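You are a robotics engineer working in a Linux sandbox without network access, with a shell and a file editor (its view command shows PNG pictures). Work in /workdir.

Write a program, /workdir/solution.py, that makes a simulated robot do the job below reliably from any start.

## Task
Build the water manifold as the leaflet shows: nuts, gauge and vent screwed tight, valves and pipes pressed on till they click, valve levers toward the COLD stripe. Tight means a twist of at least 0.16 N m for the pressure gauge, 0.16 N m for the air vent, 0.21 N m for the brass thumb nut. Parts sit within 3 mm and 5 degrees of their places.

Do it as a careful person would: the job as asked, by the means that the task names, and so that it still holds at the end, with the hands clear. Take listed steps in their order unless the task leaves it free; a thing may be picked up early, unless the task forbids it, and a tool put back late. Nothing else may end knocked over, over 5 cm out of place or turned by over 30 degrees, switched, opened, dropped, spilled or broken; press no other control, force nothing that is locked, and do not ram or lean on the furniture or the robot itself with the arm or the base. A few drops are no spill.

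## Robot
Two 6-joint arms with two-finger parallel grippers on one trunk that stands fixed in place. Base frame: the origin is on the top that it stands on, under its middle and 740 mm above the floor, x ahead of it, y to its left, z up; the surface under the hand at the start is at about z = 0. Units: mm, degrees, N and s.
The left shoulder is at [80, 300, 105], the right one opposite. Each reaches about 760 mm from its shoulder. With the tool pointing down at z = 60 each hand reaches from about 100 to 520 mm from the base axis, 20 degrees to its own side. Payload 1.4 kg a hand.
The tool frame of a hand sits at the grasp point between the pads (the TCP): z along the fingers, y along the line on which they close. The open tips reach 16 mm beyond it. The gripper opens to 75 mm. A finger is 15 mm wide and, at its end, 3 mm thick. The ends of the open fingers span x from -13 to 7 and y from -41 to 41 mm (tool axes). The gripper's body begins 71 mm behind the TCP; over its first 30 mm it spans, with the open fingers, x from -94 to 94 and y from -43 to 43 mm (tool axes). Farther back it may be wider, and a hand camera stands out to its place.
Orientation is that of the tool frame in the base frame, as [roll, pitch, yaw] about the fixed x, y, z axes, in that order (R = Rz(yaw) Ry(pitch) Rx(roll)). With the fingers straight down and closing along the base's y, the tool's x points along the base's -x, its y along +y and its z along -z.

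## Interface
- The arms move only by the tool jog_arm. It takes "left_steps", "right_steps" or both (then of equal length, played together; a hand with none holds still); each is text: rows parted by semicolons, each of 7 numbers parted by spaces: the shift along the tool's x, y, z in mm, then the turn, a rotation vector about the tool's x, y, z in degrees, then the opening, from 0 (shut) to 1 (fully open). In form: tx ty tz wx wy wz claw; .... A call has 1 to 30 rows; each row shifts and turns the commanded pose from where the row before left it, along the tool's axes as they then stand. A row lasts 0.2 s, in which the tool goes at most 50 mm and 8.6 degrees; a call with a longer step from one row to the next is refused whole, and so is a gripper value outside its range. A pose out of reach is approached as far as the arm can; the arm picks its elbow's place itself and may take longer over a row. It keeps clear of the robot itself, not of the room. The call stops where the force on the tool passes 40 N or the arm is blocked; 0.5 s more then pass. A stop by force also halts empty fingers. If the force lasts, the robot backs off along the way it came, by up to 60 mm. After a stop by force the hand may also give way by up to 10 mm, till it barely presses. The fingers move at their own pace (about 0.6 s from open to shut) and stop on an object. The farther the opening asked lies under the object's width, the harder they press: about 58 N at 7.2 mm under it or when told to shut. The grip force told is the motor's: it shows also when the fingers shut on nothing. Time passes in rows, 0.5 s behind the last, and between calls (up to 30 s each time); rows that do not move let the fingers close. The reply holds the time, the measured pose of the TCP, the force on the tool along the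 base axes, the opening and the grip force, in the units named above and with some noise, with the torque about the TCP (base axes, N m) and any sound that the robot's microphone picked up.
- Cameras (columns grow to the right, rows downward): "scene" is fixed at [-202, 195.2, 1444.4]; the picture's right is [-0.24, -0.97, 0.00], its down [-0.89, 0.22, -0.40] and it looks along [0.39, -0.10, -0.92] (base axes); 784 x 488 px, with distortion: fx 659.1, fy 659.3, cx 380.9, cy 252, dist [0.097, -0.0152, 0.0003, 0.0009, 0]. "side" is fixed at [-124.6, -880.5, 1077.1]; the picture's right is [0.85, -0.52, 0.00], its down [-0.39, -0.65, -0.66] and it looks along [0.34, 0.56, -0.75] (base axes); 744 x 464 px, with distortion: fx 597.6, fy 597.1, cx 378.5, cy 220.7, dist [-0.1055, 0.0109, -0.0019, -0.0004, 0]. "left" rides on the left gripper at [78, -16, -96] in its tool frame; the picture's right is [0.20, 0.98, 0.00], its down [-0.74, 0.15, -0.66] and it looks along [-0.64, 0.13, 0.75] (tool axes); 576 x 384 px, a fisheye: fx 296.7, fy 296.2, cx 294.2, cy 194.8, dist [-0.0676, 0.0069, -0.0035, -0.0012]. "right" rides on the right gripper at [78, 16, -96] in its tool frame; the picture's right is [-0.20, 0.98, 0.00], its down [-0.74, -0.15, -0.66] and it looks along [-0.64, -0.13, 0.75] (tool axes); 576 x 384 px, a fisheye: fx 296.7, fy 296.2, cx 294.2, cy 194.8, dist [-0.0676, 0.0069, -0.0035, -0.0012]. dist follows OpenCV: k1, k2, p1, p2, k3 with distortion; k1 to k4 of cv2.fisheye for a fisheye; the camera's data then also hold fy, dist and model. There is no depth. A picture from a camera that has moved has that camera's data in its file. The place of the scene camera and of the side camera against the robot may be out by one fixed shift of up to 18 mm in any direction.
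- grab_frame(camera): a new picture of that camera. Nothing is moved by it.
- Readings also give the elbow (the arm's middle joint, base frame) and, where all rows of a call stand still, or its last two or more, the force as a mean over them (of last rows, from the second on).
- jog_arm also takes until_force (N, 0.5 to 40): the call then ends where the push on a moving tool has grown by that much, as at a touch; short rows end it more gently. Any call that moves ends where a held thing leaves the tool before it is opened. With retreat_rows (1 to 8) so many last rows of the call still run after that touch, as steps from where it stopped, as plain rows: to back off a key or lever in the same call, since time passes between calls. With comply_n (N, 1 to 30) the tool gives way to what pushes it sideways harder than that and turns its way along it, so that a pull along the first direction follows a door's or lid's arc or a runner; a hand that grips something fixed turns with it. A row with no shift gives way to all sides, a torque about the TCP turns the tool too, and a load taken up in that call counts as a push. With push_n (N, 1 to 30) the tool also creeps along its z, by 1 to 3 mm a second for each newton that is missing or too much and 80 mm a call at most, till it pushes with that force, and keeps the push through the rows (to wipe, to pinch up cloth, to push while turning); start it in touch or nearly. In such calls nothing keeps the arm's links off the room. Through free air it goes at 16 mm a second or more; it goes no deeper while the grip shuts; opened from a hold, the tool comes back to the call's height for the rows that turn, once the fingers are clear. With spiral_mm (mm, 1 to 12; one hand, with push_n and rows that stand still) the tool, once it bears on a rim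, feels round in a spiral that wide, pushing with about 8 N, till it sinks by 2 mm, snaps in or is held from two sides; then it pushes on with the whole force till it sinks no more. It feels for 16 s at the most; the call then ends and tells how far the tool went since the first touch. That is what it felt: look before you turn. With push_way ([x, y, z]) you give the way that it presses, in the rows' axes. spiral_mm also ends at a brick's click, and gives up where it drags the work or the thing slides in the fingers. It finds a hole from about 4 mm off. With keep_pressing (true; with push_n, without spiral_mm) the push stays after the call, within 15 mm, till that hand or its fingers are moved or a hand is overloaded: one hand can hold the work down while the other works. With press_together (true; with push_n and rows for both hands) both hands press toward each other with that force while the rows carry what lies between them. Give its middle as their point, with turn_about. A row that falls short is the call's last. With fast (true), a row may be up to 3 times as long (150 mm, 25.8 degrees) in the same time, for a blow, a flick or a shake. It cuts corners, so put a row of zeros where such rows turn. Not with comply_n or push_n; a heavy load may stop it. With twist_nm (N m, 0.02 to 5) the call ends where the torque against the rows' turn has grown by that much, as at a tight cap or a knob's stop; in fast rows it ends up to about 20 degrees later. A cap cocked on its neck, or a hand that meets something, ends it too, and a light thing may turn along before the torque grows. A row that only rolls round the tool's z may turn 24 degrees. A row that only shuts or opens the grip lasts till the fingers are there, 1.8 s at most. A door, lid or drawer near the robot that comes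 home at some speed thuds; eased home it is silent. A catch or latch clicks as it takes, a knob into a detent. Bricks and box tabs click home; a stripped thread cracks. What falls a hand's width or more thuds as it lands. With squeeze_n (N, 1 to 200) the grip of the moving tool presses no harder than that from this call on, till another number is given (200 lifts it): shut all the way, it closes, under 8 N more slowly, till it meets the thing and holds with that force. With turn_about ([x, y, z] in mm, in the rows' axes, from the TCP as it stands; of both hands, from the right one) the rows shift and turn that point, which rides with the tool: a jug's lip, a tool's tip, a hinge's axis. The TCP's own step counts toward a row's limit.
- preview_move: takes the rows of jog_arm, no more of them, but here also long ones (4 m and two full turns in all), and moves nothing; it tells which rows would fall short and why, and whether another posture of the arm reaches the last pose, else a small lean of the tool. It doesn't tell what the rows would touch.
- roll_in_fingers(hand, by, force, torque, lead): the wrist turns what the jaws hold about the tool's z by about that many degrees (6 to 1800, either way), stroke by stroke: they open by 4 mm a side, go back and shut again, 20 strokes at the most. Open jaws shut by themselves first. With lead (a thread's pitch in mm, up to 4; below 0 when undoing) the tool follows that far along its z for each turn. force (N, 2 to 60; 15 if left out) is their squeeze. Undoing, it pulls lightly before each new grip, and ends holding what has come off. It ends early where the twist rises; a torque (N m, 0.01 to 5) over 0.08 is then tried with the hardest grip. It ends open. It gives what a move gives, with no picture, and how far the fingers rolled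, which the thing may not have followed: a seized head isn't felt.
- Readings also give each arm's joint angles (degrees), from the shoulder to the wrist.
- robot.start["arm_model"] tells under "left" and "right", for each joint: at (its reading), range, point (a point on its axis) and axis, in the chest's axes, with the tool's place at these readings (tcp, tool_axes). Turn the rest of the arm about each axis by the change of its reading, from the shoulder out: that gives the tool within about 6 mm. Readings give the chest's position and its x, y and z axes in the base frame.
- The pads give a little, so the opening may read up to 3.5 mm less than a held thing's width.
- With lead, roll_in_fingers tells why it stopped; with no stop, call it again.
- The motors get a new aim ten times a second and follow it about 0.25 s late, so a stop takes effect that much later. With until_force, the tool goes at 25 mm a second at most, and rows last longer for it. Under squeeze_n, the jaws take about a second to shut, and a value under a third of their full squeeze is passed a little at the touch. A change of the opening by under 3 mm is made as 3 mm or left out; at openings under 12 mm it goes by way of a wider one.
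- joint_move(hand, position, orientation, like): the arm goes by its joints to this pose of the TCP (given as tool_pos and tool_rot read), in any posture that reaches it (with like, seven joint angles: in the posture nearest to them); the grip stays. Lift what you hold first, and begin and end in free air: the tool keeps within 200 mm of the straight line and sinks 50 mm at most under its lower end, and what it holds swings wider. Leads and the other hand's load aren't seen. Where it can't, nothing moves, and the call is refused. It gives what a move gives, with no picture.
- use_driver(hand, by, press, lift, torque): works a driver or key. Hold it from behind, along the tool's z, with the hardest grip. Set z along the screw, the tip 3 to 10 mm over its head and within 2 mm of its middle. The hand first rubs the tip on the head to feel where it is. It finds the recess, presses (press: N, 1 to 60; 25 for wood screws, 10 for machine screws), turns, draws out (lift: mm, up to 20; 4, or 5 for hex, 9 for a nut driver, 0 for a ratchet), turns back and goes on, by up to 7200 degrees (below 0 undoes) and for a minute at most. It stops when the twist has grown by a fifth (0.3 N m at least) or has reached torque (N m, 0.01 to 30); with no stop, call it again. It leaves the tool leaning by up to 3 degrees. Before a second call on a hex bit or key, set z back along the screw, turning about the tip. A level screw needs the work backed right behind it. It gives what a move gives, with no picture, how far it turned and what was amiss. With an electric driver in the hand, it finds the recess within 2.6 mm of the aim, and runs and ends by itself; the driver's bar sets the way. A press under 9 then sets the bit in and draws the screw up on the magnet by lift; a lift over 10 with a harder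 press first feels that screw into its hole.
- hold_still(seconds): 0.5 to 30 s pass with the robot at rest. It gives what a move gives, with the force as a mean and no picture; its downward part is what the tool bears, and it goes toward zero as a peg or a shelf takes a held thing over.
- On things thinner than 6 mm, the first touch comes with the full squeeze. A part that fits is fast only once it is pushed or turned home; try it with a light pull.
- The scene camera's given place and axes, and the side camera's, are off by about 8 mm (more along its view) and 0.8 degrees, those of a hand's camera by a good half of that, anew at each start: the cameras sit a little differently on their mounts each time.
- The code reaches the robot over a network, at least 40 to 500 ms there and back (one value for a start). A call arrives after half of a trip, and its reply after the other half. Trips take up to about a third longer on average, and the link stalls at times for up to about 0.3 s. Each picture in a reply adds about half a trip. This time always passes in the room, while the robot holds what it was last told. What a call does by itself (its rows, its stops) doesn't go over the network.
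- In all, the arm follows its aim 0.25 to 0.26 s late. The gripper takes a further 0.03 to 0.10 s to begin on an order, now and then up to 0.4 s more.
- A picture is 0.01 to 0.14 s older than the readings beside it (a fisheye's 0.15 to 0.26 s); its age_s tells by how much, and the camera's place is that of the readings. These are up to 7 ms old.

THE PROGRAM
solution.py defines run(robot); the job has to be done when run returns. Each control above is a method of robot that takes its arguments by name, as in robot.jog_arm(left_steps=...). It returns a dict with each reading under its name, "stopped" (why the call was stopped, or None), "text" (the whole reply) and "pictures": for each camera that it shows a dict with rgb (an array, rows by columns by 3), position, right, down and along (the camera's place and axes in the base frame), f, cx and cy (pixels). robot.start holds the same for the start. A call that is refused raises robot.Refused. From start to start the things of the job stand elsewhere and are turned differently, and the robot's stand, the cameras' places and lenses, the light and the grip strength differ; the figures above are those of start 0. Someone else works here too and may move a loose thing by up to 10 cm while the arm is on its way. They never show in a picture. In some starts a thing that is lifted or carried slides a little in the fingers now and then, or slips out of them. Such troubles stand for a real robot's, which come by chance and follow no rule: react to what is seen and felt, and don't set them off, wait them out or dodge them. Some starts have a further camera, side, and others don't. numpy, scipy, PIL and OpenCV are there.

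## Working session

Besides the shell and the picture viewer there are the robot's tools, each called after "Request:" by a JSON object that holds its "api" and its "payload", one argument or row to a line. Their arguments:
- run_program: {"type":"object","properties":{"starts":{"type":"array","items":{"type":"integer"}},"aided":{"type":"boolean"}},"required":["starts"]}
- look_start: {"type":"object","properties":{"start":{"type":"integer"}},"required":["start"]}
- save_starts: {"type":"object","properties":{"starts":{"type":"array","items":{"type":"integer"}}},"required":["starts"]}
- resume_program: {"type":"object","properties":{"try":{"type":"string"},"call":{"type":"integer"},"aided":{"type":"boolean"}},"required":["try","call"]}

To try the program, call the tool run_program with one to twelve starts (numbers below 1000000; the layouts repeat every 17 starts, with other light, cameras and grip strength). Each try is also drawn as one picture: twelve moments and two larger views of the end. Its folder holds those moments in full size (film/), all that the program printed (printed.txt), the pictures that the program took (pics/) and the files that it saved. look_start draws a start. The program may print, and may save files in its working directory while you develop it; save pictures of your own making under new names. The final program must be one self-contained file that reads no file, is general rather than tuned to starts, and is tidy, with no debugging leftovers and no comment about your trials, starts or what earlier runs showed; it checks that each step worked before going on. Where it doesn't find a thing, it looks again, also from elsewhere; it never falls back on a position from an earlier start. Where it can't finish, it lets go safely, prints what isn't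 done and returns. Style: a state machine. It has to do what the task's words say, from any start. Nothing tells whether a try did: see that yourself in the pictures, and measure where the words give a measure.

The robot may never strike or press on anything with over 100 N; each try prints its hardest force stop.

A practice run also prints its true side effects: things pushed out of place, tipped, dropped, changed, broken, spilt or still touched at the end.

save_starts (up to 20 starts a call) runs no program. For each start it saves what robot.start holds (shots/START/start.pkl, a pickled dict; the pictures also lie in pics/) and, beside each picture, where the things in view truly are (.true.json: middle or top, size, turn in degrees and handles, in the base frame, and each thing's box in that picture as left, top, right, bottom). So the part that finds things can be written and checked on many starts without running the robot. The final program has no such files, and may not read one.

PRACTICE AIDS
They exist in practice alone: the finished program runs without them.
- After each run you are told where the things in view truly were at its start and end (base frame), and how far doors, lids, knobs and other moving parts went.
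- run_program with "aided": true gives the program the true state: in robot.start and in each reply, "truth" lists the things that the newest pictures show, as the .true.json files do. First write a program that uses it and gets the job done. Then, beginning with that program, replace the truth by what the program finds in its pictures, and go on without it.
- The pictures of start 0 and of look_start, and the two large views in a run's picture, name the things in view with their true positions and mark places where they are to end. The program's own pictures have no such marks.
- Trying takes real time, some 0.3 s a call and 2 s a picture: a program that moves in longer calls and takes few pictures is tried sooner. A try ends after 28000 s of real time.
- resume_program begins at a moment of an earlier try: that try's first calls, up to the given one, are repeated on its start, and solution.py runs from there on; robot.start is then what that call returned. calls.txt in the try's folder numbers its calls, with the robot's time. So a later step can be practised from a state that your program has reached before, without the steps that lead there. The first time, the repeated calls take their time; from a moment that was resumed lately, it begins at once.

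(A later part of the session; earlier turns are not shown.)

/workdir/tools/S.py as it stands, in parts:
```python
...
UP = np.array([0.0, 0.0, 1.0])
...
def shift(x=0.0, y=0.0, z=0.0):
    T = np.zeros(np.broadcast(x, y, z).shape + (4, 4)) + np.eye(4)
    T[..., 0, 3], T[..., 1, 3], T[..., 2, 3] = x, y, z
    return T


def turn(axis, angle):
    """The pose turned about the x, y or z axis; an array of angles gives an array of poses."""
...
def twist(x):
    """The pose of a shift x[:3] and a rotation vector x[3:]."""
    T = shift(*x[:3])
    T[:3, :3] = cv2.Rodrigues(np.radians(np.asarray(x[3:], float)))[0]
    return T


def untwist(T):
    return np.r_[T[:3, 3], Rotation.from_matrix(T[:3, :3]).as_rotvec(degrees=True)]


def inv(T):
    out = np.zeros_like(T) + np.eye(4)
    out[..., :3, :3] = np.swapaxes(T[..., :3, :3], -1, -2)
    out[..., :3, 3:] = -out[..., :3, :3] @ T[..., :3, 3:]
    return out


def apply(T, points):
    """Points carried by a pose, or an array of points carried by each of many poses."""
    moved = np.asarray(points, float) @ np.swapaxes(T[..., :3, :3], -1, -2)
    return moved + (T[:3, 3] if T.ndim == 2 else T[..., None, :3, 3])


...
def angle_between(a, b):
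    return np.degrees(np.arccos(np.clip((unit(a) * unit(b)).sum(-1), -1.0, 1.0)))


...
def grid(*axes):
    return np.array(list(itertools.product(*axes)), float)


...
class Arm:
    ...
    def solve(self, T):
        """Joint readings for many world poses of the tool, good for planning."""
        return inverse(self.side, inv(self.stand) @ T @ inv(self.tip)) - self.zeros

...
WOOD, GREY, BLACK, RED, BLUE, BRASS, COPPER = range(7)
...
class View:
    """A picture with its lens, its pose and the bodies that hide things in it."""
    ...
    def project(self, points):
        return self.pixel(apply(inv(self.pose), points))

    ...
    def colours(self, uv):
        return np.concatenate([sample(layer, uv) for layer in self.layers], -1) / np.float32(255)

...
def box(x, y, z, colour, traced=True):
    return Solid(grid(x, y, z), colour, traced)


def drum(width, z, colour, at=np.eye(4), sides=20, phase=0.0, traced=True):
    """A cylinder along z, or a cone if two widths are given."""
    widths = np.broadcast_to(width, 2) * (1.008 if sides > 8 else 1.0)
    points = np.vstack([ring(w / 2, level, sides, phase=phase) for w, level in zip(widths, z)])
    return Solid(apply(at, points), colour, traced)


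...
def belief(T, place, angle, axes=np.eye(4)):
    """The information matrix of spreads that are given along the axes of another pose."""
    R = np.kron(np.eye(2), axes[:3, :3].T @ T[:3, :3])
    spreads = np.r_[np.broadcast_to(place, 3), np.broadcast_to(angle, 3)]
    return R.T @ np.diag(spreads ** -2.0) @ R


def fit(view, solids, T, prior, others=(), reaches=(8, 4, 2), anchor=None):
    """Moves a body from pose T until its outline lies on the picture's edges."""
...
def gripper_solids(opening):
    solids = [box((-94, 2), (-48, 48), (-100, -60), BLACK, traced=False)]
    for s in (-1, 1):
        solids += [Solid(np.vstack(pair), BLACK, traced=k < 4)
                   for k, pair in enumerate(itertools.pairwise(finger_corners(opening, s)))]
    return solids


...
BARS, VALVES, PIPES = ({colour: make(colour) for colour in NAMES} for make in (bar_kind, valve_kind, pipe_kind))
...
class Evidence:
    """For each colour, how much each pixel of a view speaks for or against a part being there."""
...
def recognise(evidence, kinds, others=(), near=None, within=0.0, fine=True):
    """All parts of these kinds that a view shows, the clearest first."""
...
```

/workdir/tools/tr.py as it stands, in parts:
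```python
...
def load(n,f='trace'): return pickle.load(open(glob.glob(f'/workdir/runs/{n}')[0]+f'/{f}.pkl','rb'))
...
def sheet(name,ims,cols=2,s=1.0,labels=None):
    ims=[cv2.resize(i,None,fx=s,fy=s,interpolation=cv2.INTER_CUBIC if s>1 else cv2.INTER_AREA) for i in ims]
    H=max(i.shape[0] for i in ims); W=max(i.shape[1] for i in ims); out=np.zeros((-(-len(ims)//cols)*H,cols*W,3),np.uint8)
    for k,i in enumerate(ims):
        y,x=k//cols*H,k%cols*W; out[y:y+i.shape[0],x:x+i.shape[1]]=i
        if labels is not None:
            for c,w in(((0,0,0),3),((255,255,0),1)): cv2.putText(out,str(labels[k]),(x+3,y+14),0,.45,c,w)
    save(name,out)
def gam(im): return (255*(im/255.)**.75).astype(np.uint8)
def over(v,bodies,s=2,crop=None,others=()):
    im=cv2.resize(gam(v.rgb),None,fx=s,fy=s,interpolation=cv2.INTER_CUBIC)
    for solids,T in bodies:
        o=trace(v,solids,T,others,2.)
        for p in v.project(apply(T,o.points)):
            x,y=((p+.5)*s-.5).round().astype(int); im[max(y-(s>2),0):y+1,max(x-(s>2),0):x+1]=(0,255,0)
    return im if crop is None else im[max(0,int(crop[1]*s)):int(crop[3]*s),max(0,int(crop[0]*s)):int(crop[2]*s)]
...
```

View /workdir/v/a.png

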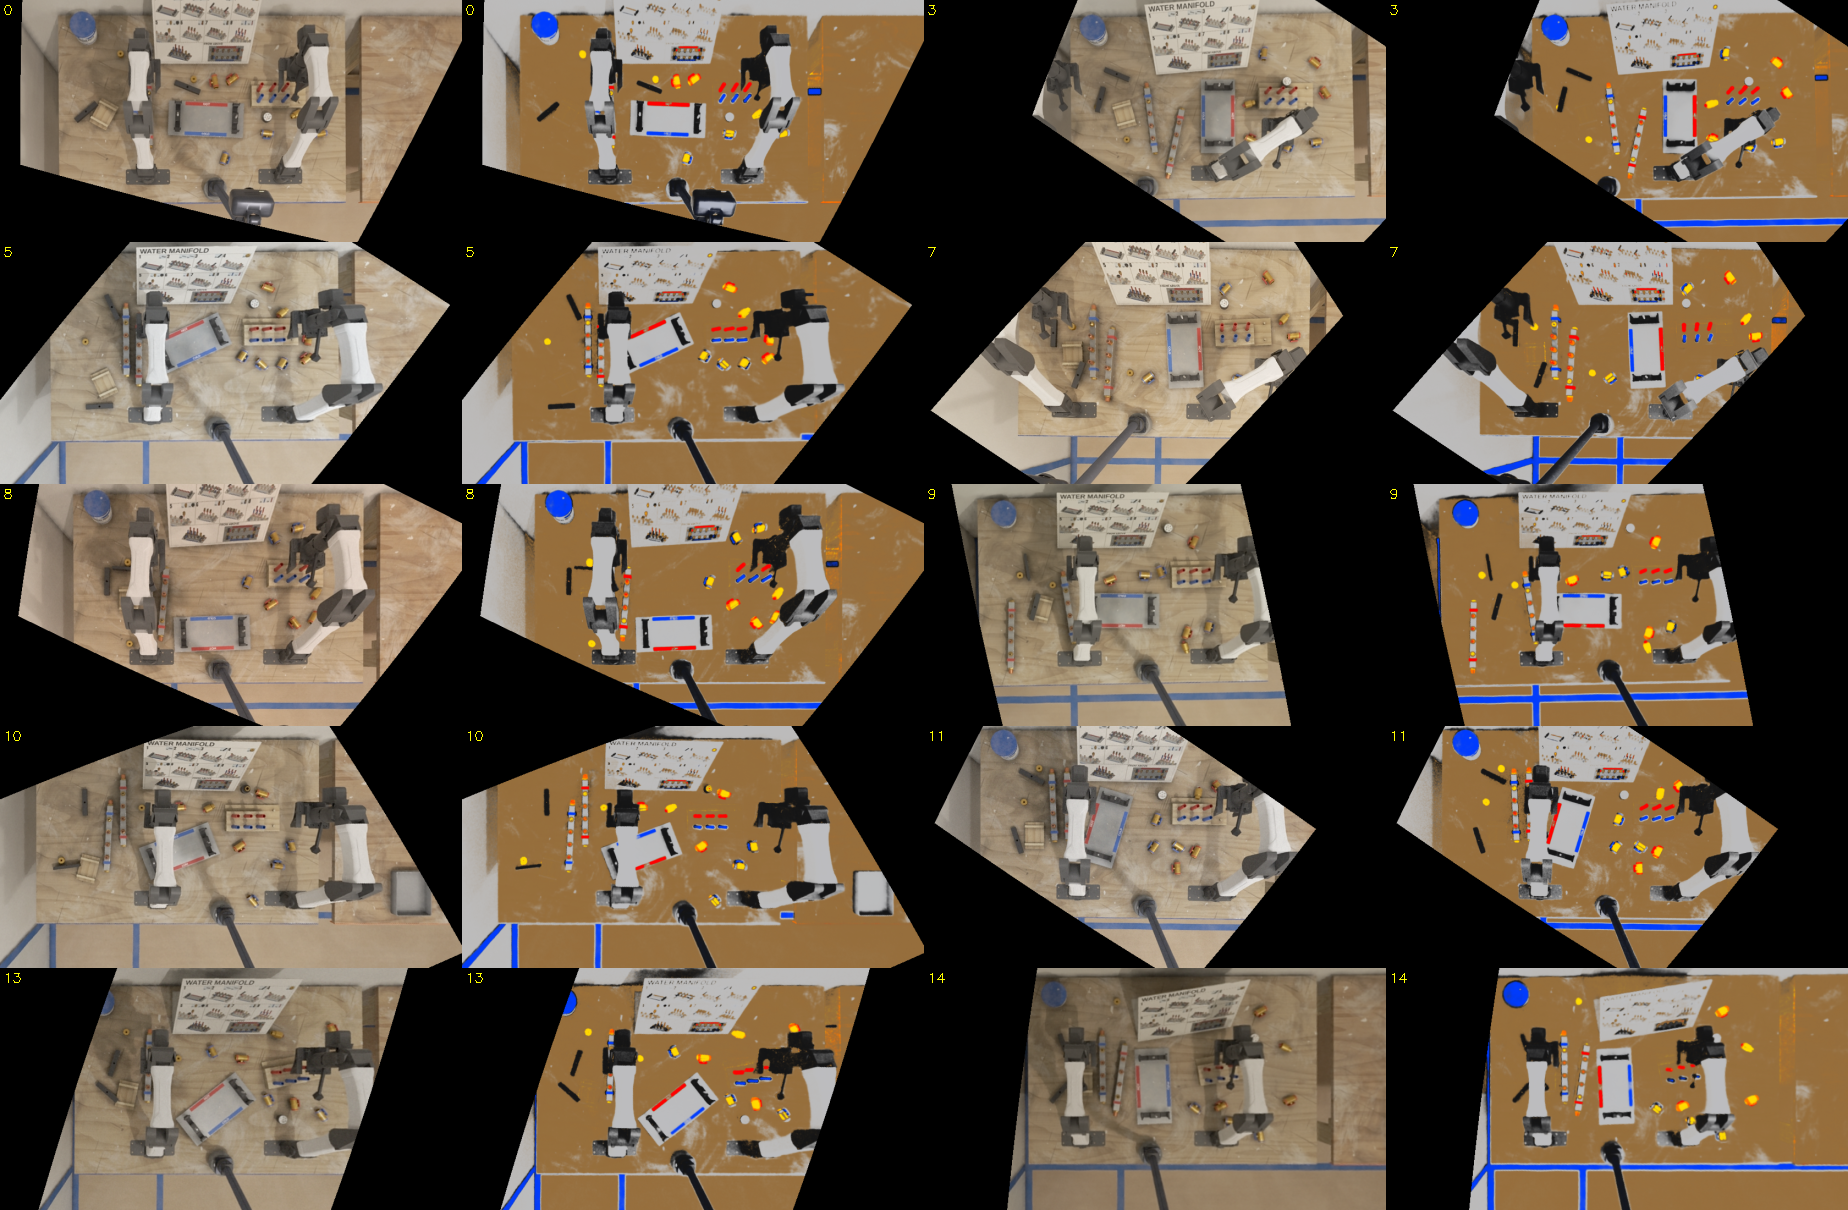

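```bash
cd /workdir/tools && cat >> tr.py <<'E'
def vw(e,dz=0):
    tool=shift(z=dz)@e['tool']; v=View(e['pic'],tool@e['mount'],e['tone']); v.cover=[(gripper_solids(round(e['width'])),tool)]; return v
def desc(s):
    T=s.fit.pose; return f"{s.kind.name} {apply(T,s.kind.middle).round(1).tolist()} tilt {angle_between(T[:3,2],UP):.0f} sh {s.share:.2f} fit {s.fit.score:.2f}"
E
cat > t2.py <<'E'
from tr import *
import time
ims=[]
for run in ('008_start0','008_start15'):
  L=load(run,'log')
  for e in L:
    if 'pipe' in e['tag']:
        v=vw(e,3); t0=time.time(); c=[t for t in e['truth'] if 'pipe' in t['name']][0]['centre']
        f=recognise(Evidence(v),list(PIPES.values()),near=np.array(c),within=220); print(run,c,round(time.time()-t0,1))
        for s in f: print('   ',desc(s))
        ims.append(over(v,[(s.kind.solids,s.fit.pose) for s in f],1))
sheet('a',ims,3)
E
python t2.py
```

```text
008_start0 [439.0, -195.0, 48.0] 0.2
    red pipe [449.1, -362.7, 8.5] tilt 90 sh 0.96 fit 0.50
    red pipe [439.6, -256.7, 41.2] tilt 1 sh 0.74 fit 0.62
    red pipe [442.1, -202.0, 39.7] tilt 3 sh 0.97 fit 0.79
    blue pipe [385.4, -235.8, 8.2] tilt 90 sh 0.70 fit 0.40
008_start0 [439.0, -195.0, 48.0] 0.2
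    blue pipe [422.1, -337.8, 9.5] tilt 89 sh 0.87 fit 0.54
    red pipe [497.3, -171.3, 8.2] tilt 90 sh 1.00 fit 0.43
    red pipe [502.7, -259.6, 8.2] tilt 90 sh 1.00 fit 0.41
    red pipe [498.5, -351.1, 8.8] tilt 89 sh 0.99 fit 0.49
    blue pipe [416.9, -183.1, 8.0] tilt 90 sh 0.93 fit 0.46
    blue pipe [411.5, -259.3, 7.9] tilt 90 sh 0.88 fit 0.43
    red pipe [385.1, 19.7, 8.6] tilt 90 sh 0.77 fit 0.66
008_start0 [439.0, -195.0, 48.0] 0.2
    blue pipe [361.5, -162.8, 8.2] tilt 90 sh 0.71 fit 0.37
    red pipe [384.8, -15.5, 7.3] tilt 91 sh 0.89 fit 0.72
    red pipe [437.1, -188.6, 39.6] tilt 3 sh 0.99 fit 0.74
    blue pipe [361.0, -331.9, 8.0] tilt 90 sh 0.61 fit 0.38
    blue pipe [385.9, -249.3, 40.5] tilt 2 sh 0.64 fit 0.59
    red pipe [448.6, -242.0, 40.3] tilt 1 sh 0.92 fit 0.48
008_start15 [444.0, -180.0, 48.0] 0.2
    red pipe [452.4, -319.0, 39.9] tilt 0 sh 0.89 fit 0.41
    red pipe [448.0, -243.1, 41.0] tilt 0 sh 0.76 fit 0.64
    red pipe [448.6, -187.5, 39.6] tilt 3 sh 0.98 fit 0.49
    blue pipe [395.5, -189.0, 39.8] tilt 2 sh 0.74 fit 0.67
008_start15 [444.0, -180.0, 48.0] 0.2
    blue pipe [431.6, -257.2, 8.8] tilt 89 sh 0.95 fit 0.49
    blue pipe [430.5, -325.1, 9.6] tilt 88 sh 0.89 fit 0.52
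    red pipe [498.9, -156.1, 8.4] tilt 89 sh 1.00 fit 0.41
    red pipe [495.1, -236.4, 7.6] tilt 90 sh 1.00 fit 0.47
    red pipe [512.3, -329.1, 9.2] tilt 89 sh 0.98 fit 0.46
    blue pipe [419.6, -170.1, 8.0] tilt 90 sh 0.93 fit 0.47
    red pipe [390.7, 15.1, 9.7] tilt 89 sh 0.69 fit 0.68
008_start15 [444.0, -181.0, 48.0] 0.2
    red pipe [392.7, 0.3, 7.4] tilt 90 sh 0.90 fit 0.83
    red pipe [443.0, -175.4, 41.0] tilt 3 sh 0.99 fit 0.66
    blue pipe [391.4, -175.8, 40.3] tilt 4 sh 0.87 fit 0.78
    blue pipe [365.3, -315.7, 8.0] tilt 90 sh 0.75 fit 0.48
    red pipe [455.8, -223.5, 40.2] tilt 0 sh 0.99 fit 0.52
```

```bash
cd /workdir/tools && cat > t3.py <<'E'
from tr import *
def wire(v,im,solids,T,s,col=(0,255,0)):
    for so in solids:
        for a,b in so.ends:
            P=v.project(apply(T,np.linspace(so.points[a],so.points[b],30)))
            for p in P: 
                x,y=((p+.5)*s-.5).round().astype(int)
                if 0<=y<im.shape[0] and 0<=x<im.shape[1]: im[y,x]=col
if __name__=='__main__':
  ims=[]
  import sys
  px,py,top=70,60,45
  for run in ('008_start0','008_start15'):
    L=load(run,'log'); es=[e for e in L if 'pipe' in e['tag']]; t=[t for t in es[0]['truth'] if 'pipe' in t['name']][0]
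    T0=shift(*t['centre'][:2])@turn('z',t['yaw']); print(t)
    vs=[vw(e,3) for e in es]
    # free fit of each pipe over the three views
    for top in (40,48,56):
      out=[]
      for i in range(3):
        for j in range(2):
            so=[drum(15.7,(top,87.9),(RED,BLUE)[j])]; best=None
            g=np.c_[grid(range(-20,21,2),range(-20,21,2),[0])]; c=apply(T0,(i*62,-j*55,0))
            sc=sum(v.colours(v.project((c+g)[:,None]+np.array([(0,0,z) for z in range(55,86,5)])))[...,(RED,BLUE)[j]].sum(1) for v in vs)
            T=shift(*(c+g[sc.argmax()])); 
            for it in range(3):
                I=belief(T,(20,20,1.5),.3); b=np.zeros(6)
                for v in vs:
                    f=fit(v,so,T,belief(T,(5,5,1),.3),reaches=(5,3,2)); I=I+f.information; b+=f.information@untwist(inv(T)@f.pose)
                T=T@twist(np.linalg.solve(I,b))
            out.append(apply(inv(T0),T[:3,3]).round(1).tolist())
      print(top,out)
    for v in vs[:3]: ims.append(cv2.resize(gam(v.rgb),None,fx=1.5,fy=1.5,interpolation=cv2.INTER_CUBIC))
  sheet('a',ims,2)
E
python t3.py
```

```text
{'name': 'red pipe tail', 'centre': [439.0, -195.0, 48.0], 'size': [16.0, 16.0, 80.0], 'yaw': -90.0, 'tilt': 0, 'foot_top_z': [8.0, 88.0]}
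40 [[0.5, -0.8, -2.0], [0.8, -48.7, -1.9], [54.1, -0.3, 3.2], [55.0, -48.1, -2.2], [110.1, -1.1, -1.7], [110.1, -48.7, -2.3]]
48 [[0.3, -0.7, -2.0], [0.6, -48.7, -1.9], [51.9, -1.8, 3.9], [56.5, -44.4, -6.8], [110.1, -1.1, -1.7], [110.1, -48.6, -2.3]]
56 [[0.3, -0.6, -2.0], [0.8, -48.7, -1.9], [51.8, -2.0, 4.0], [57.4, -42.4, -10.0], [110.1, -1.1, -1.7], [110.3, -48.6, -2.3]]
{'name': 'red pipe tail', 'centre': [444.0, -180.0, 48.0], 'size': [16.0, 16.0, 80.0], 'yaw': -88.0, 'tilt': 0, 'foot_top_z': [8.0, 88.0]}
40 [[0.5, -0.8, -2.1], [0.2, -46.8, -2.3], [52.5, -1.6, 0.4], [63.3, -40.5, -2.8], [110.8, -0.5, -2.5], [110.8, -48.3, -2.5]]
48 [[0.8, -0.3, -1.9], [0.3, -47.0, -2.3], [56.1, 1.0, 0.8], [62.7, -39.6, -2.8], [110.8, -0.6, -2.4], [110.7, -48.4, -2.7]]
56 [[1.0, -0.2, -2.1], [0.4, -47.2, -2.4], [52.7, 0.3, 0.8], [63.5, -40.0, -2.9], [110.9, -0.8, -2.5], [110.8, -48.4, -2.6]]
```

```bash
cd /workdir/tools && cat > t4.py <<'E'
from tr import *
from t3 import wire
ims=[]
so=[box((-82,82),(-45,45),(8,38),WOOD),box((-82,145),(-52,52),(0,8),WOOD)]
for run in ('008_start0','008_start15'):
    L=load(run,'log'); es=[e for e in L if 'pipe' in e['tag']]; t=[t for t in es[0]['truth'] if 'pipe' in t['name']][0]
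    T0=shift(*t['centre'][:2])@turn('z',t['yaw'])@shift(55.5,-24.6)
    for e in es[:3 if run[-1]=='0' else 1]:
        v=vw(e,3); im=cv2.resize(gam(v.rgb),None,fx=1.6,fy=1.6,interpolation=cv2.INTER_CUBIC); wire(v,im,so,T0,1.6); ims.append(im)
sheet('a',ims,2)
E
python t4.py
```

```text
(no output)
```

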